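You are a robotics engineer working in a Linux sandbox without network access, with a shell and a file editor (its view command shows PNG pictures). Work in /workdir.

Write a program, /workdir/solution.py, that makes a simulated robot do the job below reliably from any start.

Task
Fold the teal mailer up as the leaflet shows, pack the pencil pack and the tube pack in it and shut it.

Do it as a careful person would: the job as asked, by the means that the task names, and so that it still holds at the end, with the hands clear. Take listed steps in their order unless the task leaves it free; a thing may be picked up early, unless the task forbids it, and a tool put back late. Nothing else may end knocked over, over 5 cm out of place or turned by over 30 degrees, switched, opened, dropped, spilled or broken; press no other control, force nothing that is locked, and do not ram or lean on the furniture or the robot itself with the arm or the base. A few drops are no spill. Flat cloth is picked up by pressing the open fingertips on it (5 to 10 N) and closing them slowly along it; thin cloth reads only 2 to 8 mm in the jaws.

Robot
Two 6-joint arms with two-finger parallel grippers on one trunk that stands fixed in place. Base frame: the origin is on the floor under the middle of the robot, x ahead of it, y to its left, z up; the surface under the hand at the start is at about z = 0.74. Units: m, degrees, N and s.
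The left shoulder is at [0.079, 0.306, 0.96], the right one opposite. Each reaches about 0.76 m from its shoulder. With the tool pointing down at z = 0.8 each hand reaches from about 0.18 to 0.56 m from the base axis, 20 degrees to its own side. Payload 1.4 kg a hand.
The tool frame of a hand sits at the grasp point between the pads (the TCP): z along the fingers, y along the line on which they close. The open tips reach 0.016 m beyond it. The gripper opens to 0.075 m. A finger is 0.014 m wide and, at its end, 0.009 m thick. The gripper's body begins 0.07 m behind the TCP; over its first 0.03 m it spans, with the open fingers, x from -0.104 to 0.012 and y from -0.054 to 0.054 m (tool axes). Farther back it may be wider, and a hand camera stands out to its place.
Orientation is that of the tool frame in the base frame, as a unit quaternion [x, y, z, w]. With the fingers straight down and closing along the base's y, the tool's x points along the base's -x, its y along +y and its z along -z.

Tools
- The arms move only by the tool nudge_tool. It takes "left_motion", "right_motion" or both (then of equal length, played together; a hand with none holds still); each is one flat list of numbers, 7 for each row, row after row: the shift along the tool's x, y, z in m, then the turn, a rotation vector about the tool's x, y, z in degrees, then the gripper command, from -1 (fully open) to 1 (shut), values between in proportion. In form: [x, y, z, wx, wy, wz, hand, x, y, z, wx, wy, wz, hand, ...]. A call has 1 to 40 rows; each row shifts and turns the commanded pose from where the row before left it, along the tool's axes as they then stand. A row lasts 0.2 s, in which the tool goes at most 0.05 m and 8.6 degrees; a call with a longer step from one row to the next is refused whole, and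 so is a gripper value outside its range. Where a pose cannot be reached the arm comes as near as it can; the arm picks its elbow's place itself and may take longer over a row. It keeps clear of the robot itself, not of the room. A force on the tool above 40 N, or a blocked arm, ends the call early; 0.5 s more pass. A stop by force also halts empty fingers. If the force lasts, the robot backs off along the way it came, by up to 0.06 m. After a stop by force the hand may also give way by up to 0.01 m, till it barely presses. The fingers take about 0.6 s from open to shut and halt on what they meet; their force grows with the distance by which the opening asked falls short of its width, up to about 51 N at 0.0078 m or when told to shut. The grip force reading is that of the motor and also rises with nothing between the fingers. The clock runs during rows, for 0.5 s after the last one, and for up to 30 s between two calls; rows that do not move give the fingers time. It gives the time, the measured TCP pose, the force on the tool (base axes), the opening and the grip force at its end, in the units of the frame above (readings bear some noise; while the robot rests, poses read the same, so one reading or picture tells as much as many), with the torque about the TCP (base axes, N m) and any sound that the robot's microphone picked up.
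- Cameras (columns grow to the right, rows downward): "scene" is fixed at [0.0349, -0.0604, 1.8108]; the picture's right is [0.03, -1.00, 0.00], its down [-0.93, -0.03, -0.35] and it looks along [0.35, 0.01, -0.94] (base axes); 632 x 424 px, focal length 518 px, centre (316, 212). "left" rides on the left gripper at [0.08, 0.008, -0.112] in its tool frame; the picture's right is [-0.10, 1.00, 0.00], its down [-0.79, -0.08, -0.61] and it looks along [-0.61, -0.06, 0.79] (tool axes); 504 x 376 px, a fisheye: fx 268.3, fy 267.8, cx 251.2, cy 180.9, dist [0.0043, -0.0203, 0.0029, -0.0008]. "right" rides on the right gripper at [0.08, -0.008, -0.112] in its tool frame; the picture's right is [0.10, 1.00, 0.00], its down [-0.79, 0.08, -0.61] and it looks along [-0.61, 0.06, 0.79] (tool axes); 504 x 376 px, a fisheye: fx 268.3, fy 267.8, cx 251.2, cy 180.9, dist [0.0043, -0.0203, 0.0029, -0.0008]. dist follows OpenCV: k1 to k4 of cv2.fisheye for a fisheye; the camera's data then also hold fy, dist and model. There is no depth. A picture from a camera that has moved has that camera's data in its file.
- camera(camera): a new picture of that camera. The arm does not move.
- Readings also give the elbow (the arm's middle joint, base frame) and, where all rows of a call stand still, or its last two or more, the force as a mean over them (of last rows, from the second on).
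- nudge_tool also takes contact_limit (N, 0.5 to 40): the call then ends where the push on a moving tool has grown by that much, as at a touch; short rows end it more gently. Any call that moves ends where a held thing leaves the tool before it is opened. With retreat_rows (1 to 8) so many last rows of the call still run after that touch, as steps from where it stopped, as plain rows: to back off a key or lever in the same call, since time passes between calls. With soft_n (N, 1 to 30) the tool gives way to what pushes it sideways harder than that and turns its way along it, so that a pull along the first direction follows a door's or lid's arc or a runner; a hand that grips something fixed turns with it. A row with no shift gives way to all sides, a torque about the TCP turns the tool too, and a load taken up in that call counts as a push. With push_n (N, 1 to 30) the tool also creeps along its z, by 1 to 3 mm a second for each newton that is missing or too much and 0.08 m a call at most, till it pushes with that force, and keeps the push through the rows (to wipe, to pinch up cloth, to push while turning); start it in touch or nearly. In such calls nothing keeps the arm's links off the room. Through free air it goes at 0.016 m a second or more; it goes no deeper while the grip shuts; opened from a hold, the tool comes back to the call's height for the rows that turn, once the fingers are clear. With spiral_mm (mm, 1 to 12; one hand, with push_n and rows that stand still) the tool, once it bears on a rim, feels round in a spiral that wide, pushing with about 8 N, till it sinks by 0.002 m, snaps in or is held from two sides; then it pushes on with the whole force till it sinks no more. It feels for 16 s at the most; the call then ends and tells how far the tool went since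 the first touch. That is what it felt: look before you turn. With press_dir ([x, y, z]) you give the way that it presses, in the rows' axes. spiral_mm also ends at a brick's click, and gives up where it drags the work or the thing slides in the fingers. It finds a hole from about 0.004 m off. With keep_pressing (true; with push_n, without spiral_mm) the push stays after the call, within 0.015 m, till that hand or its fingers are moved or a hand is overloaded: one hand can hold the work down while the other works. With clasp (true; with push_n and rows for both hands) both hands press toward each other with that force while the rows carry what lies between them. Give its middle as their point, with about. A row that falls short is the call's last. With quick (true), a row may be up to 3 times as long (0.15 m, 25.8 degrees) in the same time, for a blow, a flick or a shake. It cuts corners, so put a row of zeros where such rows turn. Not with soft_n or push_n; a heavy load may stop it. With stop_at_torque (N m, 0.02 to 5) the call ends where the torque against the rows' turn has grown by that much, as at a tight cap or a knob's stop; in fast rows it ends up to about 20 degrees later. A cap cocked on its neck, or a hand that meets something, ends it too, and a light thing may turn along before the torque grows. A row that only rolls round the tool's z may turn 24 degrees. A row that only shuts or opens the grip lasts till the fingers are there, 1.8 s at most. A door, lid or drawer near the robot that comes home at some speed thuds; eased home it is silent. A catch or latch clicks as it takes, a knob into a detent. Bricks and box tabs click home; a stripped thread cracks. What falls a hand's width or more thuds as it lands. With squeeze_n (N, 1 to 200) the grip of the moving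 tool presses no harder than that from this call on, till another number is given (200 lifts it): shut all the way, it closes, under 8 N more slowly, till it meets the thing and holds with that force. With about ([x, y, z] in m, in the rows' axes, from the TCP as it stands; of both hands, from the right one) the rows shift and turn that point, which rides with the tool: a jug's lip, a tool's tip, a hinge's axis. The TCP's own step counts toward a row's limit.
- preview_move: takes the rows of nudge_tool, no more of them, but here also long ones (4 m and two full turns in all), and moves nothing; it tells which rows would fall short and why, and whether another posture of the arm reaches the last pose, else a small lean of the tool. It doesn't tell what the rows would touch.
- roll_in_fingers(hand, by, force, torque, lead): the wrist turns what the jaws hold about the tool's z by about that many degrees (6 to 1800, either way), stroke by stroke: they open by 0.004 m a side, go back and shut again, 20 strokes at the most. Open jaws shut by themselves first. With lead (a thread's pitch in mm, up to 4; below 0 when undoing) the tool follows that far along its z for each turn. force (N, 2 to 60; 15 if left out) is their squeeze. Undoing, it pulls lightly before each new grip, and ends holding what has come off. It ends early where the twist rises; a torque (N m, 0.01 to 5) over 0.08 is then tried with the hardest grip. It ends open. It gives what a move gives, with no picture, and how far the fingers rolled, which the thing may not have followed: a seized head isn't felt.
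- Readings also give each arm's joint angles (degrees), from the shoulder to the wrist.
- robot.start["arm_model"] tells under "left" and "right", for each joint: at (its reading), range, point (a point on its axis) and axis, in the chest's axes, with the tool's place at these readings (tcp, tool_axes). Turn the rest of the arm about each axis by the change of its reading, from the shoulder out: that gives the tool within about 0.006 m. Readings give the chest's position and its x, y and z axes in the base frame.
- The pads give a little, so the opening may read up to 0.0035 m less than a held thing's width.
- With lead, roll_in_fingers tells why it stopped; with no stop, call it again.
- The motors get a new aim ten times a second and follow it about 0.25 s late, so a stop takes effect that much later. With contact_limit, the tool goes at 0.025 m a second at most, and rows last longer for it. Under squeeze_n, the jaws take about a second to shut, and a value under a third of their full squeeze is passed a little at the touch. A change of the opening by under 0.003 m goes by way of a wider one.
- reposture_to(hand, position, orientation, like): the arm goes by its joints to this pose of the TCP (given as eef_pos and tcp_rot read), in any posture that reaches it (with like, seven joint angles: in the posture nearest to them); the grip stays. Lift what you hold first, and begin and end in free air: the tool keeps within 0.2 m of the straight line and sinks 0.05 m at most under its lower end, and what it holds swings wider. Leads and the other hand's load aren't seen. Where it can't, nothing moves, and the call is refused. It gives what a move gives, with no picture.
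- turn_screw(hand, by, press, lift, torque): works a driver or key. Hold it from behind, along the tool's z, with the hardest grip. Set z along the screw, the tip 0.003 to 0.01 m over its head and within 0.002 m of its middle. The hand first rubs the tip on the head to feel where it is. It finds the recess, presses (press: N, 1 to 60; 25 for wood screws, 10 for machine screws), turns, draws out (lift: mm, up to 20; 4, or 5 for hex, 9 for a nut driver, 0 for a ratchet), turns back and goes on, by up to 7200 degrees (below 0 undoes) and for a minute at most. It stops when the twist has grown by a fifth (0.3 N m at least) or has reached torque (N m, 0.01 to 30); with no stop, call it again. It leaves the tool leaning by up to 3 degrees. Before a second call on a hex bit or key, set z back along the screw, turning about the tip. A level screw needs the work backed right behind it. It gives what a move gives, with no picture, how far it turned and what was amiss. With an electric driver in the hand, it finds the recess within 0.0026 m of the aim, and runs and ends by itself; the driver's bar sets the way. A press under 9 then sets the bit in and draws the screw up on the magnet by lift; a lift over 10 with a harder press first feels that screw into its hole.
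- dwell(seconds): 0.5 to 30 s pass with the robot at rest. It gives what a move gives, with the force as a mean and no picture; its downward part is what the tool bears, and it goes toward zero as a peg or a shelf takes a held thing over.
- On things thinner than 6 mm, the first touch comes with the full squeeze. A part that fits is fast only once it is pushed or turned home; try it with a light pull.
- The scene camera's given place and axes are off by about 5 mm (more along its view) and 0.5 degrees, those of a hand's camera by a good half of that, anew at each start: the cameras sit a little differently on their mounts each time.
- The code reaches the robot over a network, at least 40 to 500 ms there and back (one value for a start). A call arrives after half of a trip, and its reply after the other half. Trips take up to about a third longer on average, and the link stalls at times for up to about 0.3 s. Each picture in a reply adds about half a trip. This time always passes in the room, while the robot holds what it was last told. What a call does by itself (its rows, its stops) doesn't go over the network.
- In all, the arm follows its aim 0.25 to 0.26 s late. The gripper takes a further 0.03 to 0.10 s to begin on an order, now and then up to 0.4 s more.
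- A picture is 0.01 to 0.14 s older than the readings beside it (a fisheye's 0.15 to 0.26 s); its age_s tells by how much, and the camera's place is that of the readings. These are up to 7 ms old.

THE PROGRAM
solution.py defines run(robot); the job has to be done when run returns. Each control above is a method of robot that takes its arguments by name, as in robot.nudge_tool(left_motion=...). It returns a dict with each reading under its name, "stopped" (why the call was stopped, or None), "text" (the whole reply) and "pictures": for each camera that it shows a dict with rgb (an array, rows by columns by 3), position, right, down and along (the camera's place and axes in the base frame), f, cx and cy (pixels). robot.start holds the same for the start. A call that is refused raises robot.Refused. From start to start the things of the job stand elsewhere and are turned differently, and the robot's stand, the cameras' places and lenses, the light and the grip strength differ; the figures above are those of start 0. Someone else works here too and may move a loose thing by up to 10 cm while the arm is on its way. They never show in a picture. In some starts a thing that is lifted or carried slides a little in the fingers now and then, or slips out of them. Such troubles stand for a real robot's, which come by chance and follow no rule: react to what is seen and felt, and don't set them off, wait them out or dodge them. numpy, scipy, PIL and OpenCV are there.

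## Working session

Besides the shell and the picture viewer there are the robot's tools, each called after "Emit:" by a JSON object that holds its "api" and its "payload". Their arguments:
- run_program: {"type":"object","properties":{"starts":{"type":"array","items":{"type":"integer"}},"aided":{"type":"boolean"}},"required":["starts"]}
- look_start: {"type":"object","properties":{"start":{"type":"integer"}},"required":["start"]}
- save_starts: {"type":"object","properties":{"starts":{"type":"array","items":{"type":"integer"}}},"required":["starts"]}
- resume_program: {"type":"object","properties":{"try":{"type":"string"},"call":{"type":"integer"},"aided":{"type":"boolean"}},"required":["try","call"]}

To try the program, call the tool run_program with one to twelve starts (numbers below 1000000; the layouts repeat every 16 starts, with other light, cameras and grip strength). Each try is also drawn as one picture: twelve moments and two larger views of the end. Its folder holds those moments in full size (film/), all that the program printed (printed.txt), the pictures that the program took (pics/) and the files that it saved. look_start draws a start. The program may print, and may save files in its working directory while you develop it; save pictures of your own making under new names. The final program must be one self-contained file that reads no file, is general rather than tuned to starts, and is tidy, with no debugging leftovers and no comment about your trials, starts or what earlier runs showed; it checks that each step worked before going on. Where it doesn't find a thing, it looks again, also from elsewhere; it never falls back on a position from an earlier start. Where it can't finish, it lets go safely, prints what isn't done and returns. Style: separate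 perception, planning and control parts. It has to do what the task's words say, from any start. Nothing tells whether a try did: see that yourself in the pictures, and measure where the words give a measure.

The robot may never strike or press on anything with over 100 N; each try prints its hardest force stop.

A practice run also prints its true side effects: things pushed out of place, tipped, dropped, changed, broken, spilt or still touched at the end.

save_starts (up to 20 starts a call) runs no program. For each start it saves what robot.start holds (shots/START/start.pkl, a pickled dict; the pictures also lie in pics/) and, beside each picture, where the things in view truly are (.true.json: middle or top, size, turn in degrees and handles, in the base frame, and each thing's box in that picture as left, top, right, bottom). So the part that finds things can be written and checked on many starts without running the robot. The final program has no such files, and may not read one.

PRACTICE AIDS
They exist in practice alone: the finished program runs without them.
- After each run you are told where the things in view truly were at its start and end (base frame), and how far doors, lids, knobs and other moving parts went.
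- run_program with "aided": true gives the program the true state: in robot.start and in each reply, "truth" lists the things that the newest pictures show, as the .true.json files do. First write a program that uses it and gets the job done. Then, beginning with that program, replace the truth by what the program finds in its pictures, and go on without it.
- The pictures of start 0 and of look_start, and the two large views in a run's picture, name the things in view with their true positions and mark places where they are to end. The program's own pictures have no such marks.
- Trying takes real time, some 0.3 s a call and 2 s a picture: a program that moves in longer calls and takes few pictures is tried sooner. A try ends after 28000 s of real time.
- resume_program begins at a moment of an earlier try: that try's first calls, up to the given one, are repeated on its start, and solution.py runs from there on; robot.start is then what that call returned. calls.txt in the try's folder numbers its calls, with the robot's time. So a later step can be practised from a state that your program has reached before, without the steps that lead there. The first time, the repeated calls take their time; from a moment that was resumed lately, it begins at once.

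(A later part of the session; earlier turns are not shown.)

```bash
cd /workdir; cat dev/ops2.py; cat dev/clear.py; cat solution.py
```

```text
from feas import *
class Section:
    """x outward from a crease, w up; the hand closes across the crease"""
    def __init__(s,name,h,sign,along,beta=0):
        H,o,s.L,_=FLAP[name]; s.name,s.h,s.beta=name,h,beta; s.out=np.r_[o,0.]; ax=np.cross(s.out,UP); s.cam=ax*sign; s.H=np.r_[H,0]+ax*along; s.sg=ysign(s.out,s.cam)
    def pt(s,off): return np.array([0,s.sg*off,TIP])
    def way(s,M,x,w,lean,off=0,op=None,F=(0,0),beta=0):
        return reach(M,s.H+s.out*x+UP*w,lean_R(s.out,s.cam,lean)@turn(EY,beta),s.pt(off),op,s.out*F[0]+UP*F[1])
    def now(s,g,M,off):
        d=here(g,s.h,M,s.pt(off))-s.H; return d@s.out,d[2]
    def lean(s,g,M):
        y=(inverse(M)@g.arms[s.h].pose)[:3,1]*s.sg; return -np.degrees(np.arctan2(y[2],y@s.out))
    def held(s,M,t,r,up=0,N=0,op=0.):
        return s.way(M,r*cosd(t),CARD/2+up+r*sind(t),90-t,0,op,(0,-N),s.beta)
def best_pinch(M,name,hands=HANDS,N=26):
    res=[]
    for h in hands:
        for sg in (1,-1):
            for a in FLAP[name][3]:
                s=Section(name,h,sg,a); res.append((min([ease(h,s.way(M,.02,0,l).T,-UP*N) for l in (3,-20,-40)]+[ease(h,s.way(M,.02,.07,0).T)]),s))
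    m,s=max(res,key=lambda r:r[0]); print('pinch',name,s.h,s.cam,s.H,'margin %.0f'%m); return s
def best_clamp(name,path,hands=HANDS,betas=(0,)):
    res=[]
    for h in hands:
        for sg in (1,-1):
            for a in FLAP[name][3]:
                for b in betas:
                    s=Section(name,h,sg,a,b); res.append((min([ease(h,s.held(M,t,s.L-.02).T) for M,t in path]+[ease(h,s.way(path[0][0],s.L+.012,w,38,.026,beta=b).T) for w in (0,.07)]),s))
    m,s=max(res,key=lambda r:r[0]); print('clamp',name,s.h,s.cam,s.H,s.beta,'margin %.0f'%m); return s
def pinch2(g,s,amax=42,N=26,S=12,a0=-2.5,steps_=1):
    h=s.h; arm=g.arms[h]; M=g.M; d=OPEN; x=s.L+.006-d-FINGER; off=lambda dd:-(dd/2+FINGER)
    g.move({h:g.route(h,s.way(M,x,.07,-a0,off(d),d))+[s.way(M,x,.022,-a0,off(d))]}); g.look(h); M=g.M
    g.move({h:s.way(M,x,.010,-a0,off(d))},shift=.004); x-=(s.now(g,M,off(d))[0]-x)*.7
    g.move({h:s.way(M,x,.003,-a0,off(d),F=(0,-1))},shift=.002); g.st('touch',h[0])
    x,w=s.now(g,M,off(d)); g.move({h:[s.way(M,x,.002,-a0,off(d),F=(0,-N))]}); g.st('press lean %.1f'%s.lean(g,M),h[0])
    x,w=s.now(g,M,off(d)); g.move({h:s.way(M,x,w,-a0,off(d-.005),s.L-.005,(0,-N))},squeeze_n=S,hold=4); g.st('squeeze lean %.1f'%s.lean(g,M),h[0])
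    for a in np.linspace(a0,amax,steps_+1)[1:]:
        x,w=s.now(g,M,off(arm.width)); g.move({h:s.way(M,x,w,-a,off(arm.width),s.L-.006,(0,-N))},degrees=4); g.st('lift lean %.1f'%s.lean(g,M),h[0])
    o=off(arm.width); x,w=s.now(g,M,o)
    g.move({h:s.way(M,x,w,-amax,o,d,(0,-N*.5))},hold=2,squeeze_n=200)
    g.move({h:[s.way(M,x,.003,-amax,o),s.way(M,x,.025,5-amax,o),s.way(M,x,.08,0,o)]},shift=.02); g.st('open',h[0])
def clamp(g,s,t0,depth=.018,lean=38,gap=.036):
    h=s.h; arm=g.arms[h]; M=g.M; r=s.L-depth; low=gap/2+FINGER
    ex,ew=s.L*cosd(t0)+.0015*sind(t0),s.L*sind(t0)
    w=max(.004,ew-depth*cosd(lean)-FINGER*sind(lean)-.002); x=ex-depth*sind(lean)+FINGER*cosd(lean)+.002
    W=lambda x,w: s.way(M,x,w,lean,low,gap,beta=s.beta)
    g.move({h:g.route(h,W(x+.03,.07))+[W(x+.03,w+.008)]}); g.look(h); M=g.M
    g.move({h:[W(x+.025,w),W(x,w)]},shift=.008); g.st('under',h[0])
    t=max(t0,90-lean)+5
    mid=s.way(M,x,w+.002,lean,.005+FINGER,.010,beta=s.beta)
    g.move({h:[W(x,w).toward(mid,k/3) for k in (1,2,3)]+[s.held(M,t,r,op=.005),s.held(M,t+5,r)]},degrees=3,hold=2); g.st('clamped',h[0])
    s.M,s.t,s.r=M,t+5,r
def bend(g,s,t,M1=None,up=0,N=1,hold=0,degrees=7):
    M1=s.M if M1 is None else M1; n=max(steps(s.M,M1,.03,8),int(abs(t-s.t)/8)+1)
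    g.move({s.h:[s.held(between(s.M,M1,k),s.t+(t-s.t)*k,s.r,up,N) for k in np.arange(1,n+1)/n]},degrees=degrees,hold=hold); s.M,s.t=M1,t
    g.st('bend %d lean %.0f'%(t,s.lean(g,s.M)),s.h[0])
def unclamp(g,s,gap=.03):
    g.move({s.h:s.held(s.M,s.t,s.r,op=gap)},hold=2); g.st('opened',s.h[0]); g.move({s.h:s.held(s.M,s.t,s.r+.05,op=gap)},shift=.02); g.st('off',s.h[0])
def polar(r,a): return r*cosd(a),r*sind(a)
BACK=[(235,70,40,0),(235,17,40,0),(188,16,42,0),(*polar(180,22),52,0),(*polar(140,52),52,.5),(*polar(90,78),48,1.5),(*polar(48,90),42,3),(*polar(43,120),40,4),(*polar(43,140),38,5),(*polar(43,158),38,6)]
def stroke_ways(s,M,table):
    out=[]
    for x,w,lean,F in table:
        a=np.degrees(np.arctan2(w,x)); out.append(s.way(M,x*MM,w*MM+CARD/2,lean,-FINGER,0,(-F*sind(a),F*cosd(a)),s.beta))
    return out
def hold_way(M,p,out,cam,lean,N=0,up=0,beta=0):
    out=np.array(out,float); R=lean_R(out,cam,lean)@turn(EY,beta)
    return reach(M,np.array(p,float)+UP*up,R,np.array([0,ysign(out,cam)*FINGER,TIP]),0,-UP*N)
def wease(h,w): return ease(h,w.T,w.force)
def regrip(g,s,t0,t=88,depth=.018,gap=.04,look=True):
    """clamp a standing wall from above"""
    h=s.h; arm=g.arms[h]; M=g.M; r=s.L-depth; x=(s.L-depth/2)*cosd(t0); w=r*sind(t0)
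    W=lambda up,op=gap: s.way(M,x,w+up,90-t,0,op,beta=s.beta)
    g.move({h:g.route(h,W(.06))+[W(.04)]})
    if look: g.look(h); M=g.M
    g.move({h:[W(0),W(0,gap*.6).toward(s.held(M,t,r,op=gap*.6),.3),s.held(M,t,r,op=.012),s.held(M,t,r)]},shift=.012,hold=3); g.st('clamped',h[0])
    s.M,s.t,s.r=M,t,r
def chain(s,M,th,phi,psi,d,op=0.,T=0,N=0):
    """s: back section. wall at th, lid at phi, tuck at psi (absolute); tip d beyond the tuck crease"""
    D=lambda a:np.array([cosd(a),sind(a)])
    p=WALL*D(th)+.0995*D(phi)+d*D(psi)
    return s.way(M,p[0],p[1]+CARD/2,90-psi,0,op,T*D(phi)-[0,N],s.beta)
from ops2 import *
from scipy.spatial import ConvexHull
def box(x,y,z): return np.array([[a,b,c] for a in x for b in y for c in z],float)
TIPB=box((-7,7),(0,8),(-12,16))
FING=np.array([[7,0,8],[7,7,8],[-13,0,8],[-13,5,8],[7,28,-57],[7,0,-57],[0,28,-72],[0,0,-72],[-42,0,-20],[-42,10,-20],[-100,0,-52],[-100,22,-57]],float)
BODY=[box((-104,12),(-54,54),(-70,-100)),box((-85,0),(-40,40),(-100,-200)),box((0,85),(-10,10),(-105,-122)),box((72,114),(-24,24),(-98,-145))]
EQ={id(s):ConvexHull(s*MM).equations for s in [TIPB,FING]+BODY}
def _samples():
    out=[]
    for p in PANELS:
        lo,hi=p.outline.min(0),p.outline.max(0); G=np.array([[u,v,0] for u in np.arange(lo[0],hi[0],.012) for v in np.arange(lo[1],hi[1],.012)]); G=G[p.contains(G)]
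        E=np.concatenate([np.linspace(a,b,max(2,int(np.linalg.norm(b-a)/.004))) for a,b in zip(p.outline,np.roll(p.outline,-1,0))])
        out.append(np.vstack([G,E]))
    return out
SAMP=_samples()
def cloud(ang):
    a=np.radians([ang.get(p.name,0) for p in PANELS[1:]]); P=panel_poses(pose(),a)
    return np.vstack([apply(T,S) for T,S in zip(P,SAMP)]),np.concatenate([[k]*len(S) for k,S in enumerate(SAMP)])
def gaps(T,op,C):
    """T tool pose in box frame -> dict part: (mm clearance, panel)"""
    pts,idx=C; L=(pts-T[:3,3])@T[:3,:3]; F=L.copy(); F[:,1]=abs(F[:,1])-op/2; res={}
    for name,solids,X in (('tip',[TIPB],F),('finger',[FING],F),('body',BODY[:2],L),('cam',BODY[2:],L)):
        d=np.min([(X@EQ[id(s)][:,:3].T+EQ[id(s)][:,3]).max(1) for s in solids],0)*1e3-1.5; k=d.argmin(); who=PANELS[idx[k]].name; v=d[k]
        V=np.vstack(solids)*MM
        if X is F: V=np.vstack([(V+[0,op/2,0])*[1,s,1] for s in (1,-1)])
        low=apply(T,V)[:,2].min()*1e3
        res[name]=(v,who) if v<low else (low,'table')
    return res
def show(r): return ' '.join('%s %.0f(%s)'%(k,*v) for k,v in r.items())
def aim(lu,lv,roll):
    """hand leaning by lu toward +u and lv toward +v; the camera points to azimuth roll (from +u)"""
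    L=np.hypot(lu,lv)+1e-9
    return turn(np.cross(UP,[lu/L,lv/L,0]) if L>1e-6 else EX,L)@frame(-UP,np.array([cosd(roll),sind(roll),0]))
def tip_corners(op=0.): return np.array([[x,y*(op/2+FINGER),TIP] for x in (-.007,.007) for y in (1,-1)])
def against(p,n,R,low):
    """closed tip beside the plane through p with normal n, centred on p, lowest corner at height low"""
    c=(tip_corners()-[0,0,TIP])@R.T; q=np.array(p,float); q[2]=low-c[:,2].min(); q=q-n*((q-p)@n)-n*(c@n).min()
    return q
def mirror(T,s):
    if s>0: return T
    A=np.diag([-1,1,1,1.]); return A@T@np.diag([1,-1,1,1.])
def ear_key(wall,al,r,lu,lv,roll,low=10,s=1):
    sv=1 if wall=='back' else -1; R=aim(lu,lv,roll)
    d=np.array([cosd(al),-sv*sind(al),0]); n=np.array([sind(al),sv*cosd(al),0])
    q=against(np.array([.085,sv*.0515,low*MM])+d*r*MM+n*CARD/2,n,R,low*MM); return mirror(pose(q-R[:,2]*TIP,R),s)
EARS={'back':[(-45,75,45,0,-115,60),(-50,70,45,0,-115,12),(-58,42,45,0,-115),(-20,36,42,8,-115),(20,32,40,0,-115),(60,31,38,-12,-115),(100,31,32,-22,-115),(135,31,28,-28,-115),(160,31,25,-32,-115)],
      'front':[(-25,50,35,-25,-140,70),(-25,40,35,-25,-140),(20,32,35,-20,-140),(60,31,35,-10,-140),(100,31,32,0,-140),(135,31,30,5,-140),(160,31,30,15,-140)]}
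def side_point(a1,a2,a3,rho):
    D=lambda a:np.array([cosd(a),0,sind(a)]); a=a1+a2+a3
    return np.array([.088,0,CARD/2])+.0583*D(a1)+.0067*D(a1+a2)+rho*MM*D(a)+CARD/2*D(a-90),D(a-90)
def side_key(a1,a2,a3,rho,lu,gap,v=-10,lv=-12,s=1):
    """inner finger's tip on the inner wall's outer face"""
    p,n=side_point(a1,a2,a3,rho); R=turn(EY,lu)@aim(0,lv,-90); sg=np.sign(R[0,1])
    c=np.array([[0,-sg*(gap*MM/2+y),TIP] for y in (0,FINGER)]); k=(c@R.T@n).argmin()
    return mirror(pose(p+[0,v*MM,0]-R@c[k],R),s)
SIDEK=[(8,5,3,32,42,0),(30,14,10,30,40,0),(60,20,15,28,38,20),(88,25,18,28,35,42),(90,35,32,28,35,45),(90,45,45,28,35,45),(90,57,57,28,27,39),(90,68,68,28,18,31),(90,82,82,28,6,18),(90,90,90,28,0,10)]
def front_hold(u,tilt,s=1,low=3.5):
    R=aim(-tilt,0,180); c=(tip_corners(.003)-[0,0,TIP])@R.T
    return mirror(pose(np.array([-u*MM,-.0515,low*MM-c[:,2].min()])-R[:,2]*TIP,R),s)
def ear_way(M,wall,k,s,F=0):
    sv=1 if wall=='back' else -1; n=np.array([s*sind(k[0]),sv*cosd(k[0]),0])
    return Way(M@ear_key(wall,*k[:5],*(k[5:] or (14,)),s=s),0,-F*(M[:3,:3]@n))
def ear_stroke(g,h,wall,s,only=('back','front','lid')):
    K=EARS[wall]; M=g.M
    g.move({h:g.route(h,ear_way(M,wall,K[0],s))}); g.look(h); M=g.M
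    n=3 if wall=='back' else 2
    g.move({h:[ear_way(M,wall,k,s) for k in K[1:n]]},shift=.015); g.st('at',h[0],only)
    g.move({h:[ear_way(M,wall,k,s,.8) for k in K[n:-3]]},shift=.012); g.st('mid',h[0],only)
    for k in K[-3:]: g.move({h:ear_way(M,wall,k,s,1.2)},shift=.012); g.st('%s %d'%(wall,k[0]),h[0],only)
    g.move({h:[ear_way(M,wall,k,s) for k in (K[-2],K[-3],(60,36,*K[-3][2:5]),(60,55,*K[-3][2:5],70))]},shift=.015); g.st('off',h[0],only)
EARS['back'][:3]=[(-45,75,45,0,-115,60),(-50,70,45,0,-115,14),(-56,43,45,0,-115,12)]
EARS['front'][-1]=(165,31,28,15,-140)
SIDEK=[(8,5,3,34,42,0,.3),(26,9,5,34,42,0,.6),(45,12,10,33,40,0,.8),(70,21,14,32,38,20,1),(90,33,24,31,35,42,2),(90,45,45,30,35,45,2.5),(90,57,57,30,27,39,3),(90,68,68,30,18,31,3),(90,82,82,30,6,18,2),(90,90,90,30,0,10,0)]
def side_way(M,k,s,v=-10):
    n=side_point(*k[:4])[1]*[s,1,1]; R=mirror(side_key(*k[:6],v=v),s)
    return Way(M@R,k[5]*MM,-k[6]*(M[:3,:3]@n))
def side_tip(M,u,w,s,lu=42,v=-10):
    R=turn(EY,lu)@aim(0,-12,-90); return Way(M@mirror(pose(np.array([u,v,w])*MM-R[:,2]*TIP,R),s),0)
def tilted(M,s,a):
    """box raised on side s about the other floor edge"""
    p=np.array([-s*.088,0,0]); R=turn(EY,-s*a); return M@pose(p-R@p,R)
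def roll_way(M,s,lean,d=26,N=0,op=None,v=-10,lv=-12):
    """inner pad flat on the ridge, d mm from the tip; outer tip on the outer wall"""
    R=turn(EY,lean)@aim(0,lv,-90); sg=np.sign(R[0,1]); gap=(9.7+d*max(sind(lean),0))/cosd(lean)*MM
    ridge=np.array([81.3-1.5*cosd(lean),v,59.8+1.5*sind(lean)])*MM
    return Way(M@mirror(pose(ridge-R@[0,-sg*gap/2,TIP-d*MM],R),s),gap if op is None else op,-UP*N)
def ear_grip(M,s,th,op,up=0,F=0,r=24,w=40,lv=-25):
    """jaws astride the back ear, the back wall at th"""
    A=turn(EX,th-90); R=A@aim(0,lv,-90); p=np.array([85,51.5,1.5])*MM+A@[0,-r*MM,w*MM]+UP*up
    return Way(M@mirror(pose(p-R[:,2]*TIP,R),s),op,M[:3,:3]@np.array([0,-.5*F,-F]))
def restand(g,h,s,only=None):
    M=g.M; th=g.spy.ang['back']
    g.move({h:g.route(h,ear_grip(M,s,th,.034,.045))}); g.look(h); M=g.M
    g.move({h:[ear_grip(M,s,th,.034),ear_grip(M,s,th,0)]},shift=.012,hold=2); g.st('ear grip',h[0],only)
    g.move({h:[ear_grip(M,s,93,0,F=3)]},degrees=3); g.st('stood',h[0],only)
    g.move({h:[ear_grip(M,s,90,0),ear_grip(M,s,90,.03)]},hold=2)
    g.move({h:ear_grip(M,s,90,.03,.045)},shift=.02); g.st('let go',h[0],only)
def ear_way2(M,wall,k,s,push=1.):
    sv=1 if wall=='back' else -1; al=k[0]; n=np.array([s*sind(al),sv*cosd(al),0]); d=np.array([s*cosd(al),-sv*sind(al),0])
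    F=push*(.4*max(al,0)+12)/k[1]*1.15
    return Way(M@ear_key(wall,*k[:5],*(k[5:] or (14,)),s=s),0,M[:3,:3]@(F*(.45*d-n)))
def ear_stroke2(g,h,wall,s,only=None):
    K=EARS[wall]; M=g.M
    g.move({h:g.route(h,ear_way(M,wall,K[0],s))}); g.look(h); M=g.M
    n=3 if wall=='back' else 2
    g.move({h:[ear_way(M,wall,k,s) for k in K[1:n]]+[ear_way2(M,wall,k,s) for k in K[n:-2]]},shift=.012); g.st('mid',h[0],only)
    for k in K[-2:]: g.move({h:ear_way2(M,wall,k,s)},shift=.008); g.st('%s %d'%(wall,k[0]),h[0],only)
    g.move({h:[ear_way(M,wall,k,s) for k in (K[-2],K[-3],(60,36,*K[-3][2:5]),(60,55,*K[-3][2:5],70))]},shift=.015); g.st('off',h[0],only)
def roll_side(g,h,s,only=None):
    o=OTHER[h]; M=g.M
    g.move({h:g.route(h,side_tip(M,240,60,s))}); g.look(h); M=g.M; held=inverse(M)@g.arms[o].way.T
    g.move({h:side_tip(M,228,14,s)},shift=.015)
    g.move({o:[Way(M@held,0),Way(tilted(M,s,9)@held,0)]},degrees=3); g.st('tilt','lr',only)
    g.move({h:[side_tip(M,194,15,s),side_tip(M,188,22,s)]},shift=.012)
    g.move({o:[Way(M@held,0),Way(M@held,0,-UP*10)]},degrees=3); g.st('down',h[0],only); g.mark('under%d'%s)
    g.move({h:[side_way(M,k,s) for k in SIDEK[1:6]]},shift=.012,degrees=4); g.st('over',h[0],only)
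    g.move({h:[side_way(M,k,s) for k in SIDEK[6:-1]]},shift=.012,degrees=4); g.st('side',h[0],only)
    T=side_way(M,SIDEK[-1],s).T
    g.move({h:Way(T,0)},shift=.012,degrees=4,squeeze_n=20,hold=5); g.st('shut',h[0],only); g.mark('rolled%d'%s)
    g.move({h:Way(T,0,-UP*18)},hold=3,squeeze_n=6); g.st('slide',h[0],only)
    g.move({h:[Way(g.arms[h].pose,0),Way(g.arms[h].pose,.028)]},hold=3,squeeze_n=200); g.st('open','lr',only)
EARS['back'][-3:]=[(100,31,34,-15,-125),(135,31,31,-20,-135),(162,31,30,-21,-148)]
EARS['front'][-1]=(165,31,30,12,-150)
EARS={'back':[(-48,78,48,-20,-100,55),(-50,72,50,-22,-100),(-58,40,52,-24,-100,13),(-20,36,52,-22,-100),(20,33,52,-22,-100),(60,31,50,-22,-102),(100,31,45,-28,-110),(135,31,45,-28,-122),(162,31,42,-28,-136)],
      'front':[(-25,50,35,-16,-134,70),(-25,40,35,-14,-134),(20,33,35,-14,-136),(60,31,35,-12,-144),(100,31,33,-5,-152),(135,31,35,3,-154),(162,31,35,10,-154)]}
SIDEK=[(8,5,3,38,42,0,.3),(26,14,6,38,42,0,.6),(45,20,9,38,40,0,.8),(72,25,10,37,38,20,1),(90,42,15,35,35,42,1.5),(90,72,20,32,32,50,2),(90,85,37,34,18,45,2.5),(90,88,57,38,2,36,2.5),(90,86,71,41,-8,33,2),(90,80,100,42,-8,15.5,0),(90,85,95,42,0,9.7,0)]
def roll_side(g,h,s,only=None):
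    o=OTHER[h]; M=g.M
    g.move({h:g.route(h,side_tip(M,240,60,s))}); g.look(h); M=g.M; held=inverse(M)@g.arms[o].way.T
    g.move({h:side_tip(M,228,14,s)},shift=.015)
    g.move({o:[Way(M@held,0),Way(tilted(M,s,9)@held,0)]},degrees=3); g.st('tilt','lr',only)
    g.move({h:[side_tip(M,196,15,s),side_tip(M,190,22,s)]},shift=.012)
    g.move({o:[Way(M@held,0),Way(M@held,0,-UP*10)]},degrees=3); g.st('down',h[0],only); g.mark('under%d'%s)
    finish_side(g,h,s,only)
def finish_side(g,h,s,only=None):
    M=g.M
    g.move({h:[side_way(M,k,s) for k in SIDEK[1:6]]},shift=.012,degrees=4); g.st('over',h[0],only)
    g.move({h:[side_way(M,k,s) for k in SIDEK[6:-2]]},shift=.012,degrees=4); g.st('side',h[0],only)
    T=side_way(M,SIDEK[-2],s).T
    g.move({h:Way(T,0)},shift=.012,degrees=4,squeeze_n=22,hold=5); g.st('shut',h[0],only); g.mark('rolled%d'%s)
    T=side_way(M,SIDEK[-1],s).T
    g.move({h:Way(T,0,-UP*3)},degrees=3,hold=3,squeeze_n=8); g.st('upright',h[0],only)
    g.move({h:[Way(T,0),Way(T,.028)]},hold=3,squeeze_n=200); g.st('open','lr',only)
# u, v, w of the tip; lean out, lean to lid, roll; ear angle to push at (None: no push)
EARK={'back':[(160,104,60,55,0,-86,None),(140,104,27,60,4,-84,None),(103,102,24,61,4,-82,None),(105,72,24,60,2,-86,-20),(116,49,23,55,0,-90,20),(109,30,22,50,-14,-100,60),(89,19,21,44,-24,-114,100),(70,23,21,44,-28,-124,135),(59,31,21,42,-28,-136,162)],
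 'front':[(126,-85,70,35,-16,-134,None),(117,-78,20,35,-14,-134,None),(119,-50,20,35,-14,-136,20),(109,-29,20,35,-12,-144,60),(89,-19,20,33,-5,-152,100),(69,-23,19,35,3,-154,135),(58,-32,19,35,10,-154,162)]}
def ear_way3(M,k,s,sv,push=1.):
    R=aim(*k[3:6]); F=np.zeros(3)
    if k[6] is not None:
        al=k[6]; F=push*(.4*max(al,0)+12)/27*(.45*np.array([s*cosd(al),-sv*sind(al),0])-[s*sind(al),sv*cosd(al),0])
    return Way(M@mirror(pose(np.array(k[:3])*MM-R[:,2]*TIP,R),s),0,M[:3,:3]@F)
def ear_stroke3(g,h,wall,s,only=None):
    K=EARK[wall]; M=g.M; sv=1 if wall=='back' else -1; n=3 if wall=='back' else 2
    g.move({h:g.route(h,ear_way3(M,K[0],s,sv))}); g.look(h); M=g.M
    g.move({h:[ear_way3(M,k,s,sv) for k in K[1:n]]},shift=.015); g.st('at',h[0],only)
    g.move({h:[ear_way3(M,k,s,sv) for k in K[n:-4]]},shift=.012); g.st('hooked',h[0],only)
    g.move({h:[ear_way3(M,k,s,sv) for k in K[-4:]]},shift=.010); g.st('end',h[0],only)
    out=(125,sv*10,76,*K[-4][3:6],None)
    g.move({h:[ear_way3(M,k,s,sv,0) for k in (K[-2],K[-3],(112,sv*24,24,*K[-4][3:]),out)]},shift=.015); g.st('off',h[0],only)
def wall_hold(M,s,op=0.,N=0,up=0): 
    w=side_way(M,SIDEK[-1],s); return Way(shifted(w.T,UP*up),op,-UP*N)
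import sys; sys.path.insert(0,'/workdir/dev')
from clear import *
def job(g):
    s=1; h,o='right','left'; only=('ear+','outer+','top+','inner+','back','front'); M=g.M
    g.move({o:Way(g.arms[o].pose,0)},hold=3); g.move({o:Way(g.arms[o].pose,0,-UP*10)})
    T=g.arms[h].pose; g.move({h:[Way(T,0),Way(T,.03)]},hold=2); g.move({h:Way(shifted(T,-T[:3,2]*.08))},shift=.02); g.st('swapped','lr',only); g.mark('swapped')
    for wall in ('front','back'): ear_stroke3(g,h,wall,s,('ear+','back','front'))
    g.mark('ears')
    roll_side(g,h,s,only[:-2]); g.mark('side')
    g.move({o:[Way(g.arms[o].pose,0),Way(g.arms[o].pose,.028)]},hold=2)
    g.move({k:Way(shifted(g.arms[k].pose,UP*.07)) for k in HANDS},shift=.015); park(g,'left','right'); g.snap('scene'); g.st('free',''); g.mark('tray')
def run(robot): lab(robot,job,'/workdir/runs/058_start11/side.st')
```

```bash
cd /workdir; cat src/b_perception.py
```

```text
from a_geometry import *
# ======================================================================================
# Perception
# ======================================================================================


class Picture:
    """A picture with its camera model and the colour channels that the fits use."""

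    def __init__(self, data):
        self.rgb = np.asarray(data["rgb"])
        left, _, right = np.linalg.svd(np.column_stack([data["right"], data["down"], data["along"]]))
        self.given = pose(data["position"], left @ right)
        self.focal = np.array([data["f"], data.get("fy", data["f"])], float)
        self.centre = np.array([data["cx"], data["cy"]], float)
        self.dist = np.array(data["dist"]) if data.get("model") == "fisheye" else None
        colour = cv2.GaussianBlur(self.rgb.astype(np.float32), (0, 0), 0.6)
        self.grey = colour.mean(2)
        self.shade = np.log(self.grey + 12)
        cyan = (colour[..., 1] + colour[..., 2]) / 2
        self.chroma = cyan - colour[..., 0]
        self.teal = self.chroma / (cyan + 12)

    def _stretch(self, t):
        k, t2 = self.dist, t * t
        return 1 + t2 * (k[0] + t2 * (k[1] + t2 * (k[2] + t2 * k[3])))

    def project(self, T, points):
        X = (np.asarray(points, float) - T[:3, 3]) @ T[:3, :3]
        if self.dist is None:
            return X[..., :2] / np.maximum(X[..., 2:], 1e-3) * self.focal + self.centre
        r = np.linalg.norm(X[..., :2], axis=-1, keepdims=True) + 1e-12
        t = np.minimum(np.arctan2(r, X[..., 2:]), 1.7)
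        return X[..., :2] / r * t * self._stretch(t) * self.focal + self.centre

    def rays(self, T, pixels):
        m = (np.asarray(pixels, float) - self.centre) / self.focal
        if self.dist is None:
            return unit(np.concatenate([m, np.ones(m.shape[:-1] + (1,))], -1)) @ T[:3, :3].T
        t = d = np.linalg.norm(m, axis=-1, keepdims=True) + 1e-12
        for _ in range(8):
            t = d / self._stretch(t)
        return np.concatenate([m / d * np.sin(t), np.cos(t)], -1) @ T[:3, :3].T

    def on_level(self, T, pixels, height):
        rays = self.rays(T, pixels)
        return T[:3, 3] + rays * (height - T[2, 3]) / np.minimum(rays[..., 2:], -1e-3)

    @staticmethod
    def read(channel, pixels, outside=0.0):
        return map_coordinates(channel, [pixels[..., 1], pixels[..., 0]], order=1, cval=outside)


def nominal_mount(hand):
    s = SIDE[hand]
    return pose([0.0803, s * 0.0078, -0.1116], frame([-0.6091, -s * 0.0598, 0.7908], np.array([-s * 0.0977, 0.9952, 0])))


def find_mount(picture, hand):
    """Where the camera sits on its gripper, from the outline of the open fingers."""
    outlines = (([[5, 3.33, 18.57], [5, 8.37, -9.78], [5, 27.06, -55]], (8, 8), 1),
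                ([[-2.85, 0, 18.57], [-40.74, 2.28, -20], [-60.83, 4.41, -40]], (8, 4), -1),
                ([[4, 0, 18.57], [4, 3.33, 18.57]], (2,), 1))
    points, tangents = [], []
    for s in (1, -1):
        for corners, counts, sense in outlines:
            corners = np.array(corners, float)
            for a, b, count in zip(corners[:-1], corners[1:], counts):
                for t in np.arange(1, count + 1) / (count + 1):
                    points.append((a + (b - a) * t + [0, 37.5, 0]) * [MM, s * MM, MM])
                    tangents.append(unit((b - a) * sense * s * [1, s, 1]))
    points, tangents = np.array(points), np.array(tangents)
    scale = np.array([3 * MM] * 3 + [np.radians(0.25)] * 3)
    nominal, x = nominal_mount(hand), np.zeros(6)
    for reach in (14, 10, 6, 3, 3):
        T = nudged(nominal, x * scale)
        pixels = picture.project(T, points)
        normals = unit((picture.project(T, points + tangents * MM) - pixels)[:, ::-1] * [1, -1])
        t = np.arange(-reach - 1, reach + 1.01, 0.25)
        profile = picture.read(picture.grey, pixels[:, None] + t[:, None] * normals[:, None])
        rise = profile[:, 8:] - profile[:, :-8]
        best, top = rise.argmax(1), rise.max(1)
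        good = (top > 25) & (best > 0) & (best < rise.shape[1] - 1)
        weight = np.maximum(rise - 0.6 * top[:, None], 0) * (abs(np.arange(rise.shape[1]) - best[:, None]) < 8)
        found = pixels + normals * ((weight @ t[4:-4]) / (weight.sum(1) + 1e-9))[:, None]

        def misfit(y):
            gaps = ((picture.project(nudged(nominal, y * scale), points) - found) * normals).sum(1)
            return np.concatenate([gaps * good / 0.3, y])

        x = least_squares(misfit, x, loss="soft_l1", f_scale=2).x
    return nudged(nominal, x * scale)


def gripper_solids(opening):
    """Convex pieces of a gripper in its tool frame, each as its corner points."""
    finger = np.array([[6, 0, 19], [6, 4, 19], [-5, 0, 19], [-5, 4, 19], [6, 28, -57], [6, 0, -57], [0, 28, -72], [0, 0, -72],
                       [-42, 0, -20], [-42, 10, -20], [-100, 0, -52], [-100, 22, -57]]) * MM
    body = np.array([[x, y, z] for x in (-104, 8) for y in (-52, 52) for z in (-70, -100)]) * MM
    return [(finger + [0, opening / 2, 0]) * [1, s, 1] for s in (1, -1)] + [body]


def robot_mask(picture, camera, arms, own=None):
    """True where the picture is clear of the robot. arms: hand -> (joint angles, tool pose, opening)."""
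    hidden = np.zeros(picture.grey.shape, np.uint8)
    for hand, (q, tool, opening) in arms.items():
        drawn = np.zeros_like(hidden)
        for solid in gripper_solids(opening):
            corners = apply(tool, solid)
            filled = np.concatenate([corners, ((corners[:, None] + corners) / 2).reshape(-1, 3)])
            filled = filled[(filled - camera[:3, 3]) @ camera[:3, 2] > -0.01]
            if len(filled) > 2:
                cv2.fillConvexPoly(drawn, cv2.convexHull(np.round(picture.project(camera, filled)).astype(np.int32)), 1)
        joints = KINEMATICS[hand].chain(q)[1]
        rods = [(joints[5], apply(tool, [-0.044, 0, -0.1]), 0.045), (joints[3], joints[5], 0.05)]
        if hand != own:
            rods += [(joints[1], joints[2], 0.05), (joints[2], joints[3], 0.05),
                     (apply(tool, [0, 0, -0.11]), apply(tool, [0.085, 0, -0.118]), 0.025)]
        for a, b, radius in rods:
            for p in np.linspace(a, b, 10):
                away = p - camera[:3, 3]
                if away @ camera[:3, 2] > 0.02:
                    size = picture.focal[0] * np.arcsin(min(radius / np.linalg.norm(away), 1.0))
                    cv2.circle(drawn, tuple(int(c) for c in picture.project(camera, p)), int(size), 1, -1)
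        grow = 7 if hand == own or own is None else 21
        hidden |= cv2.dilate(drawn, np.ones((grow, grow), np.uint8))
    if picture.dist is not None:
        rows, columns = np.indices(hidden.shape)
        hidden[np.hypot(columns - picture.centre[0], rows - picture.centre[1]) > 268] = 1
    hidden[:3], hidden[-3:], hidden[:, :3], hidden[:, -3:] = 1, 1, 1, 1
    return hidden == 0


def _outline_samples():
    rows = []
    for k, panel in enumerate(PANELS):
        for side, (a, b) in enumerate(zip(panel.outline, np.roll(panel.outline, -1, 0))):
            count = max(1, int(np.linalg.norm(b - a) / (4 * MM)))
            for t in (np.arange(count) + 0.5) / count:
                p = a + (b - a) * t
                beyond = p + panel.normals[side] * MM
                joined = [j for j, other in enumerate(PANELS) if side in panel.creases and j != k
                          and (PARENT[j] == k or PARENT[k] == j) and other.contains(beyond)]
                if not (panel.name == "front" and abs(p[0]) < 12 * MM and p[1] < -0.1):
                    rows.append((k, p, panel.along[side], panel.normals[side], joined[0] if joined else -1))
    return [np.array(column) for column in zip(*rows)]


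EDGE_PANEL, EDGE_POINT, EDGE_ALONG, EDGE_NORMAL, EDGE_JOINED = _outline_samples()


def cast(poses, eye, rays):
    """For rays from the eye, the distance to each panel's near face (infinite where it is missed)."""
    depth = np.full((len(rays), len(PANELS)), np.inf)
    for k, (panel, T) in enumerate(zip(PANELS, poses)):
        origin, local = (eye - T[:3, 3]) @ T[:3, :3], rays @ T[:3, :3]
        t = (np.sign(origin[2]) * CARD / 2 - origin[2]) / (local[:, 2] + 1e-12)
        hit = (t > 0) & panel.contains(origin + t[:, None] * local)
        depth[hit, k] = t[hit]
    return depth


class Outline:
    """The borders of the mailer's teal faces that a camera should see."""

    def __init__(self, picture, camera, poses, clear):
        eye = camera[:3, 3]
        facing = ((eye - poses[:, :3, 3]) * poses[:, :3, 2]).sum(1)
        R, sense = poses[EDGE_PANEL, :3, :3], np.sign(facing)[EDGE_PANEL]
        points = np.einsum("nij,nj->ni", R, EDGE_POINT + np.outer(sense, UP) * CARD / 2) + poses[EDGE_PANEL, :3, 3]
        pixels = picture.project(camera, points)
        outward = picture.project(camera, points + np.einsum("nij,nj->ni", R, EDGE_NORMAL) * MM) - pixels
        along = picture.project(camera, points + np.einsum("nij,nj->ni", R, EDGE_ALONG) * MM) - pixels
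        normals = unit(along[:, ::-1] * [1, -1])
        spread = (outward * normals).sum(1)
        normals *= np.sign(spread)[:, None]
        rows = np.arange(len(points))
        inside = cast(poses, eye, picture.rays(camera, pixels - 2 * normals))
        beyond = cast(poses, eye, picture.rays(camera, pixels + 3 * normals))
        own = inside[rows, EDGE_PANEL]
        open_air = np.isinf(beyond.min(1))
        crease = EDGE_JOINED >= 0
        covered = beyond.min(1) < np.linalg.norm(points - eye, axis=1) - 6 * MM
        keep = np.isfinite(own) & (own <= inside.min(1) + 1e-4) & ~covered & (abs(spread) > 0.05)
        keep &= open_air | ~crease & (beyond.min(1) > own + 8 * MM)
        free = clear.astype(np.float32)
        keep &= (picture.read(free, pixels - 2 * normals) > 0.99) & (picture.read(free, pixels + 2 * normals) > 0.99)
        self.panel, self.points, self.pixels = EDGE_PANEL[keep], points[keep], pixels[keep]
        self.normals, self.open_air, self.crease = normals[keep], open_air[keep], crease[keep]
        self.weight = np.minimum(np.linalg.norm(along[keep], axis=1), 1.0) * np.where(self.crease, 0.4, 1.0)
        moved = picture.project(camera, self.points[:, None] + np.eye(3) * 1e-5) - self.pixels[:, None]
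        self.gain = np.einsum("nij,nj->ni", moved, self.normals) / 1e-5

    def response(self, picture, clear, reach):
        """How much each place on each border's normal looks like the end of a teal face."""
        t = np.arange(-reach - 3, reach + 3.01, 0.5)
        line = self.pixels[:, None] + t[:, None] * self.normals[:, None]
        teal, chroma, shade = (picture.read(c, line) for c in (picture.teal, picture.chroma, picture.shade))
        free = picture.read(clear.astype(np.float32), line)[:, 6:-6] > 0.99
        inner, outer = teal[:, 2:-10], np.minimum(teal[:, 8:-4], teal[:, 11:-1])
        fall = (chroma[:, 4:-8] - chroma[:, 8:-4]) / (np.maximum(chroma[:, 2:-10], 0) + 8)
        ends = np.clip(fall, 0, 1) * np.clip((inner - outer) / 0.25, 0, 1)
        step = np.clip(abs(shade[:, 4:-8] - shade[:, 8:-4]) * 1.5, 0, 0.5) * ~self.open_air[:, None]
        strength = np.maximum(ends, step) * np.clip((np.minimum(inner, teal[:, :-12]) - 0.15) / 0.1, 0, 1)
        return t[6:-6], strength * free


class Belief:
    """Gaussian belief about the mailer's place and creases, and the errors of arms and scene camera."""

    PLACE, ANGLES, SCENE, SIZE = slice(0, 6), slice(6, 22), slice(34, 40), 46
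    JOINTS = {"left": slice(22, 28), "right": slice(28, 34)}
    LOCAL = slice(40, 46)
    LOCAL_SPREAD = np.array([2.5 * MM] * 3 + [np.radians(0.5)] * 3)

    def __init__(self):
        self.x = np.zeros(self.SIZE)
        spread = np.zeros(self.SIZE)
        spread[self.PLACE] = [0.02, 0.02, 0.3 * MM, 0.002, 0.002, 0.1]
        spread[self.ANGLES] = np.radians(0.3)
        spread[22:34] = np.radians([1, 1.5, 1.5, 2, 1.5, 1.5] * 2)
        spread[self.SCENE] = [5 * MM, 5 * MM, 10 * MM] + [np.radians(0.5)] * 3
        spread[self.LOCAL] = self.LOCAL_SPREAD
        self.P = np.diag(spread ** 2)

    def place(self, x=None):
        p = (self.x if x is None else x)[self.PLACE]
        return pose(p[:3] + [0, 0, TABLE], exp_rot([p[3], p[4], 0]) @ exp_rot([0, 0, p[5]]))

    def angle(self, name):
        return float(np.degrees(self.x[self.ANGLES][INDEX[name] - 1]))

    def _loosen(self, k, value, spread):
        self.x[k] = value
        self.P[k, :], self.P[:, k] = 0, 0
        self.P[k, k] = spread ** 2

    def expect_angle(self, name, degrees, spread):
        self._loosen(self.ANGLES.start + INDEX[name] - 1, np.radians(degrees), np.radians(spread))

    def expect_place(self, M, shift, degrees):
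        values = (M[0, 3], M[1, 3], 0, 0, 0, np.radians(yaw_of(M)))
        for k, spread in enumerate((shift, shift, 0.3 * MM, 0.004, 0.004, np.radians(degrees))):
            self._loosen(k, values[k], spread)

    def disturb(self, shift, degrees):
        for k, spread in ((0, shift), (1, shift), (5, np.radians(degrees))):
            self.P[k, k] += spread ** 2

    def tool(self, hand, q, x=None):
        x = self.x if x is None else x
        return nudged(KINEMATICS[hand].forward(q + x[self.JOINTS[hand]]), x[self.LOCAL])


class Sighting:
    """One picture, explained by the belief's state."""

    def __init__(self, belief, picture, arms, hand=None, mount=None):
        self.belief, self.picture, self.hand, self.mount = belief, picture, hand, mount
        self.q = arms[hand][0] if hand else None
        for k, spread in zip(range(belief.LOCAL.start, belief.SIZE), belief.LOCAL_SPREAD):
            belief._loosen(k, 0.0, spread)
        seen = {h: (q + belief.x[belief.JOINTS[h]], belief.tool(h, q), opening) for h, (q, opening) in arms.items()}
        self.clear = robot_mask(picture, self.camera(belief.x), seen, hand)

    def camera(self, x):
        if self.hand:
            return self.belief.tool(self.hand, self.q, x) @ self.mount
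        return nudged(self.picture.given, x[Belief.SCENE])

    def outline(self, x):
        """The visible borders at state x, and how far each moves across itself per unit of the state."""
        b, camera = self.belief, self.camera(x)
        poses = panel_poses(b.place(x), x[b.ANGLES])
        o = Outline(self.picture, camera, poses, self.clear)

        def about(origin):
            return np.hstack([o.gain, np.cross(o.points - origin, o.gain)])

        J = np.zeros((len(o.points), b.SIZE))
        J[:, b.PLACE] = about(b.place(x)[:3, 3])
        for k, panel in enumerate(PANELS[1:], 1):
            moment = np.cross(o.points - apply(poses[k], panel.hinge), o.gain)
            J[:, b.ANGLES.start + k - 1] = moment @ (poses[k][:3, :3] @ panel.axis) * CARRIED[o.panel, k - 1]
        if self.hand:
            J[:, b.LOCAL] = -about(b.tool(self.hand, self.q, x)[:3, 3])
            J[:, b.JOINTS[self.hand]] = J[:, b.LOCAL] @ KINEMATICS[self.hand].jacobian(self.q + x[b.JOINTS[self.hand]])
        else:
            J[:, b.SCENE] = -about(camera[:3, 3])
        return o, J

    def search(self, x, random, trials=150):
        """The best of many guesses, each built by trusting a few edges in turn."""
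        o, J = self.outline(x)
        if len(J) < 10:
            return x
        P0 = self.belief.P
        reach = float(np.clip(np.ceil(2.5 * np.sqrt(((J @ P0) * J).sum(1).max())), 4, 70))
        t, strength = o.response(self.picture, self.clear, reach)
        peaks = strength * (strength >= np.roll(strength, 1, 1)) * (strength >= np.roll(strength, -1, 1)) * (strength > 0.2)
        wide = cv2.GaussianBlur(cv2.dilate(np.minimum(strength * 2, 1).astype(np.float32), np.ones((1, 3))), (9, 1), 2)
        rows, best, best_score = np.arange(len(J)), x, -np.inf
        information = np.linalg.inv(P0)
        for _ in range(trials):
            d, P = self.belief.x - x, P0.copy()
            for _ in range(14):
                variance = ((J @ P) * J).sum(1) + 1
                i = random.choice(len(J), p=np.minimum(variance, 30) / np.minimum(variance, 30).sum())
                odds = peaks[i] * np.exp(-0.5 * (t - J[i] @ d) ** 2 / variance[i])
                if random.random() * (odds.sum() + 0.03) < odds.sum():
                    gain = P @ J[i] / variance[i]
                    d = d + gain * (random.choice(t, p=odds / odds.sum()) - J[i] @ d)
                    P -= np.outer(gain, gain) * variance[i]
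            column = np.clip(np.round((J @ d - t[0]) * 2).astype(int), 0, len(t) - 1)
            off = x + d - self.belief.x
            score = wide[rows, column] @ o.weight - 0.5 * off @ information @ off
            if score > best_score:
                best, best_score = x + d, score
        return best

    def refine(self, x, widths=(4, 3, 2, 1.5, 1, 1)):
        """Pull the borders onto the nearest edges; gives the state, its covariance and each border's match."""
        information = np.linalg.inv(self.belief.P)
        for width in widths:
            o, J = self.outline(x)
            t, strength = o.response(self.picture, self.clear, 3 * width + 1)
            best = (strength * np.exp(-0.5 * (t / (1.5 * width)) ** 2)).argmax(1)
            top = strength[np.arange(len(J)), best]
            near = np.maximum(strength - 0.6 * top[:, None], 0) * (abs(t - t[best][:, None]) <= 1.5)
            gap = near @ t / (near.sum(1) + 1e-9)
            found = np.clip(top * 4 - 0.4, 0, 1)
            d = np.zeros(len(x))
            for _ in range(3):
                match = found / (1 + ((gap - J @ d) / width) ** 2)
                w = match * o.weight / 1.5 ** 2
                A = information + J.T @ (J * w[:, None])
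                d = np.linalg.solve(A, J.T @ (w * gap) + information @ (self.belief.x - x))
            x = x + d
        return x, np.linalg.inv(A), o, match

    def fit(self, random):
        x = self.refine(self.search(self.belief.x, random), (4, 3))[0]
        return self.refine(self.search(x, random, 60))
```

```bash
cd /workdir; cat runs/059_start11/printed.txt | cut -c1-220; ls runs/059_start11 runs/059_start11/film; tail -22 runs/058_start11/printed.txt | cut -c1-220
```

```text
110 swapped t237 [408 4 -91] back=81 back ear+=-42* back ear-=90 front=89 front ear+=-0 front ear-=90 inner+=0 outer+=0 top+=1 |L[-76 -13 19] e[-1 -1 -2] F[1 3 10] w8 g51 |R[90 -52 80] e[-1 3 1] F[0 1 -1] w30 g0
MARK swapped 110
   look right 189 0.92 local [-1 3 -0] [-0.2 -0.1  0.1]
113 at t245 [407 4 -91] back=81 back ear+=-42* back ear-=90 front=89 front ear+=-0 front ear-=90 |R[115 -78 18] e[-2 0 -2] F[0 -1 2] w0 g39
114 hooked t247 [407 4 -91] back=81 back ear+=-42* back ear-=90 front=89 front ear+=18 front ear-=90 |R[119 -51 18] e[0 -1 -2] F[1 -0 2] w0 g40
115 end t249 [408 5 -90] back=81 back ear+=-42 back ear-=90 front=89 front ear+=171 front ear-=90 |R[56 -41 19] e[-3 -7 -0] F[1 -2 0] w0 g40
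116 off t252 [407 4 -90] back=81 back ear+=-42 back ear-=90 front=89 front ear+=88 front ear-=90 |R[124 -11 76] e[-1 1 0] F[-0 -1 -2] w0 g40
   look right 195 0.90 local [-1 1 1] [-0.2  0.   0. ]
119 at t261 [407 5 -91] back=81 back ear+=-42 back ear-=90 front=89 front ear+=88* front ear-=90 |R[102 99 19] e[-1 -3 -5] F[1 1 -2] w0 g40
120 hooked t263 [406 5 -91] back=81* back ear+=26 back ear-=90 front=89 front ear+=88 front ear-=90 |R[115 51 22] e[-1 1 -1] F[0 3 -1] w0 g39
121 end t266 [407 5 -90] back=81 back ear+=156 back ear-=90 front=89 front ear+=88 front ear-=90 |R[59 36 24] e[-1 6 3] F[3 -3 1] w0 g39
122 off t268 [407 5 -90] back=81* back ear+=80 back ear-=90 front=89 front ear+=88 front ear-=90 |R[125 10 76] e[-0 2 -0] F[-1 1 -2] w0 g40
MARK ears 122
   look right 285 0.88 local [-1 3 1] [ 0.  -0.3  0.1]
126 tilt t275 [405 6 -91]tilt9 back ear+=80* front ear+=88* inner+=0 outer+=0 top+=1 |L[-79 -9 21] e[-2 -1 -1] F[2 2 0] w8 g51 |R[228 -5 13] e[-1 -1 -1] F[-1 -1 1] w0 g39
128 down t279 [406 1 -91]tilt2 back ear+=80 front ear+=88 inner+=7 outer+=16 top+=8 |R[187 -7 20] e[1 -1 -2] F[1 1 -2] w0 g39
MARK under1 128
129 over t283 [407 1 -91]tilt1 back ear+=90 front ear+=90 inner+=23 outer+=90 top+=75 |R[73 -11 50] e[2 -0 1] F[2 -1 4] w50 g0
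130 side t286 [407 1 -91]tilt1 back ear+=89 front ear+=89 inner+=87 outer+=89 top+=80 |R[83 -11 25] e[3 -0 -1] F[-1 -2 1] w33 g1
131 shut t288 [407 2 -91]tilt1 back ear+=90 front ear+=90 inner+=114 outer+=90 top+=66 |R[85 -8 24] e[-4 3 4] F[1 -1 2] w12 g20
MARK rolled1 131
132 upright t290 [407 2 -91] back ear+=90 front ear+=90 inner+=115 outer+=90 top+=65 |R[83 -9 20] e[-3 2 2] F[-2 0 3] w9 g6
133 open t292 [407 2 -91]tilt1 back ear+=89 front ear+=89 inner+=102 outer+=89 top+=64 |L[-78 -12 18] e[0 -2 -3] F[0 1 10] w8 g51 |R[81 -9 20] e[-4 2 2] F[-1 0 1] w28 g0
MARK side 133
137 free t300 [360 -3 -88]tilt49 back=82* back ear+=80 back ear-=78 front=79 front ear+=86 front ear-=86 inner+=63 inner-=67 lid=-46* outer+=51 outer-=50 top+=43 top-=41 tuck=11*
MARK tray 137
runs/059_start11:
calls.txt
ears.st
film
film.png
log.pkl
pics
printed.txt
rolled1.st
s137.png
side.st
solution.py
swapped.st
tray.st
under1.st
v112.png
v118.png
v124.png

runs/059_start11/film:
00_164s.png
01_176s.png
02_188s.png
03_198s.png
04_210s.png
05_222s.png
06_249s.png
07_263s.png
08_279s.png
09_294s.png
10_300s.png
11_300s.png
86 at t188 [402 5 -91] back=82 back ear+=-42 back ear-=-42 front ear-=88* lid=-45* |L[-104 101 22] e[-1 -1 -2] F[-2 4 -0] w0 g34
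87 hooked t189 [402 5 -91] back=87 back ear+=-42 back ear-=23 front ear-=88 lid=-45* |L[-116 48 22] e[-0 -1 -1] F[0 4 -2] w0 g34
88 end t192 [402 4 -91] back=80 back ear+=-42* back ear-=161 front ear-=88 lid=-45 |L[-62 40 26] e[-2 9 5] F[-3 -2 1] w0 g34
89 off t195 [402 4 -91] back=80 back ear+=-43 back ear-=83 front ear-=88 lid=-45* |L[-127 10 75] e[-1 0 -1] F[1 3 -1] w0 g33
MARK folded 89
   look left 141 0.87 local [1 -0 -1] [ 0.  -0.  -0.1]
92 ear grip t202 [402 4 -91] back=80 back ear+=-43* back ear-=89 front ear-=88 inner-=0 outer-=0 top-=0 |L[-85 33 44] e[0 -1 -1] F[-0 0 2] w2 g51
93 stood t204 [402 4 -91] back=93 back ear+=-43* back ear-=89 front ear-=88 inner-=0 outer-=0 top-=0 |L[-83 24 41] e[2 -1 1] F[1 4 2] w2 g51
95 let go t206 [402 4 -91] back=89 back ear+=-42 back ear-=83 front ear-=88 inner-=0* outer-=0 top-=0 |L[-87 28 85] e[-2 0 -2] F[1 2 -1] w30 g0
MARK ears 95
   look left 327 0.92 local [1 -6 1] [ 0. -0. -0.]
99 tilt t214 [403 3 -91]tilt8 back=89 back ear+=-42 back ear-=83* front ear-=88 inner-=0 outer-=0 top-=0 |L[-230 -12 13] e[-1 -0 -1] F[-0 -0 1] w0 g39 |R[58 -50 17] e[0 2 6] F[-1 1 3] w2 g51
101 down t218 [404 3 -91] back=88 back ear+=-42 back ear-=83 front ear-=88 inner-=6 outer-=13 top-=7 |L[-193 -15 20] e[-2 -3 -2] F[-0 1 -2] w0 g39
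MARK under-1 101
102 over t222 [404 3 -91] back=86 back ear+=-42 back ear-=90 front ear-=90 inner-=11 outer-=90 top-=83 |L[-71 -10 49] e[-0 -0 -0] F[0 -2 3] w50 g0
103 side t225 [404 3 -91] back=86 back ear+=-42 back ear-=90 front ear-=89 inner-=62 outer-=89 top-=98 |L[-79 -11 28] e[1 -1 2] F[-0 -1 1] w34 g0
104 shut t227 [404 3 -91] back=86 back ear+=-42 back ear-=92 front ear-=93 inner-=103 outer-=90 top-=70 |L[-78 -9 27] e[9 1 7] F[-1 0 7] w16 g12
MARK rolled-1 104
   EXTRA {'heard': 'click'}
105 upright t229 [404 3 -91] back=86 back ear+=-42 back ear-=89 front ear-=90 inner-=99 outer-=90 top-=81 |L[-79 -8 25] e[6 2 7] F[3 1 5] w10 g8
106 open t230 [404 4 -91] back=86 back ear+=-42 back ear-=89 front ear-=89 inner-=98 outer-=90 top-=81 |L[-80 -10 24] e[3 0 5] F[0 -0 0] w28 g0 |R[58 -52 6] e[1 1 -1] F[1 -1 12] w2 g51
MARK side 106
```

```bash
cd /workdir; cat dev/mont.py; ls start0/pics; ls tmp | head -80
```

```text
import sys
from PIL import Image, ImageDraw
def mont(files,out,cols=3,scale=1.0,crop=None):
    ims=[Image.open(f).convert('RGB') for f in files]
    if crop: ims=[i.crop(crop) for i in ims]
    ims=[i.resize((int(i.width*scale),int(i.height*scale)),Image.LANCZOS) for i in ims]
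    w=max(i.width for i in ims); h=max(i.height for i in ims)
    W=Image.new('RGB',(w*min(cols,len(ims)),h*((len(ims)+cols-1)//cols)))
    for k,(i,f) in enumerate(zip(ims,files)):
        ImageDraw.Draw(i).text((3,3),f.split('/')[-1][:-4],fill=(255,255,0)); W.paste(i,((k%cols)*w,(k//cols)*h))
    W.save(out)
if __name__=='__main__':
    mont(sys.argv[4:],sys.argv[1],int(sys.argv[2]),float(sys.argv[3]))
000_left.json
000_left.png
000_right.json
000_right.png
000_scene.json
000_scene.png
a.png
all0.png
all1.png
b.png
blank.png
body.pkl
body.py
body2.py
body3.py
calib.pkl
calib2.pkl
dp.py
dp2.py
dp3.py
f.py
leaf.png
m.png
m2.png
o.py
ortho.npy
r.py
t.py
t1.py
```

```bash
cd /workdir; python dev/mont.py tmp/m.png 2 1.0 runs/059_start11/film/07_263s.png runs/059_start11/film/08_279s.png runs/059_start11/film/09_294s.png runs/059_start11/film/10_300s.png; python -c "
from PIL import Image
print(Image.open('tmp/m.png').size); print(Image.open('tmp/leaf.png').size)"
```

```text
(1280, 800)
(1380, 780)
```

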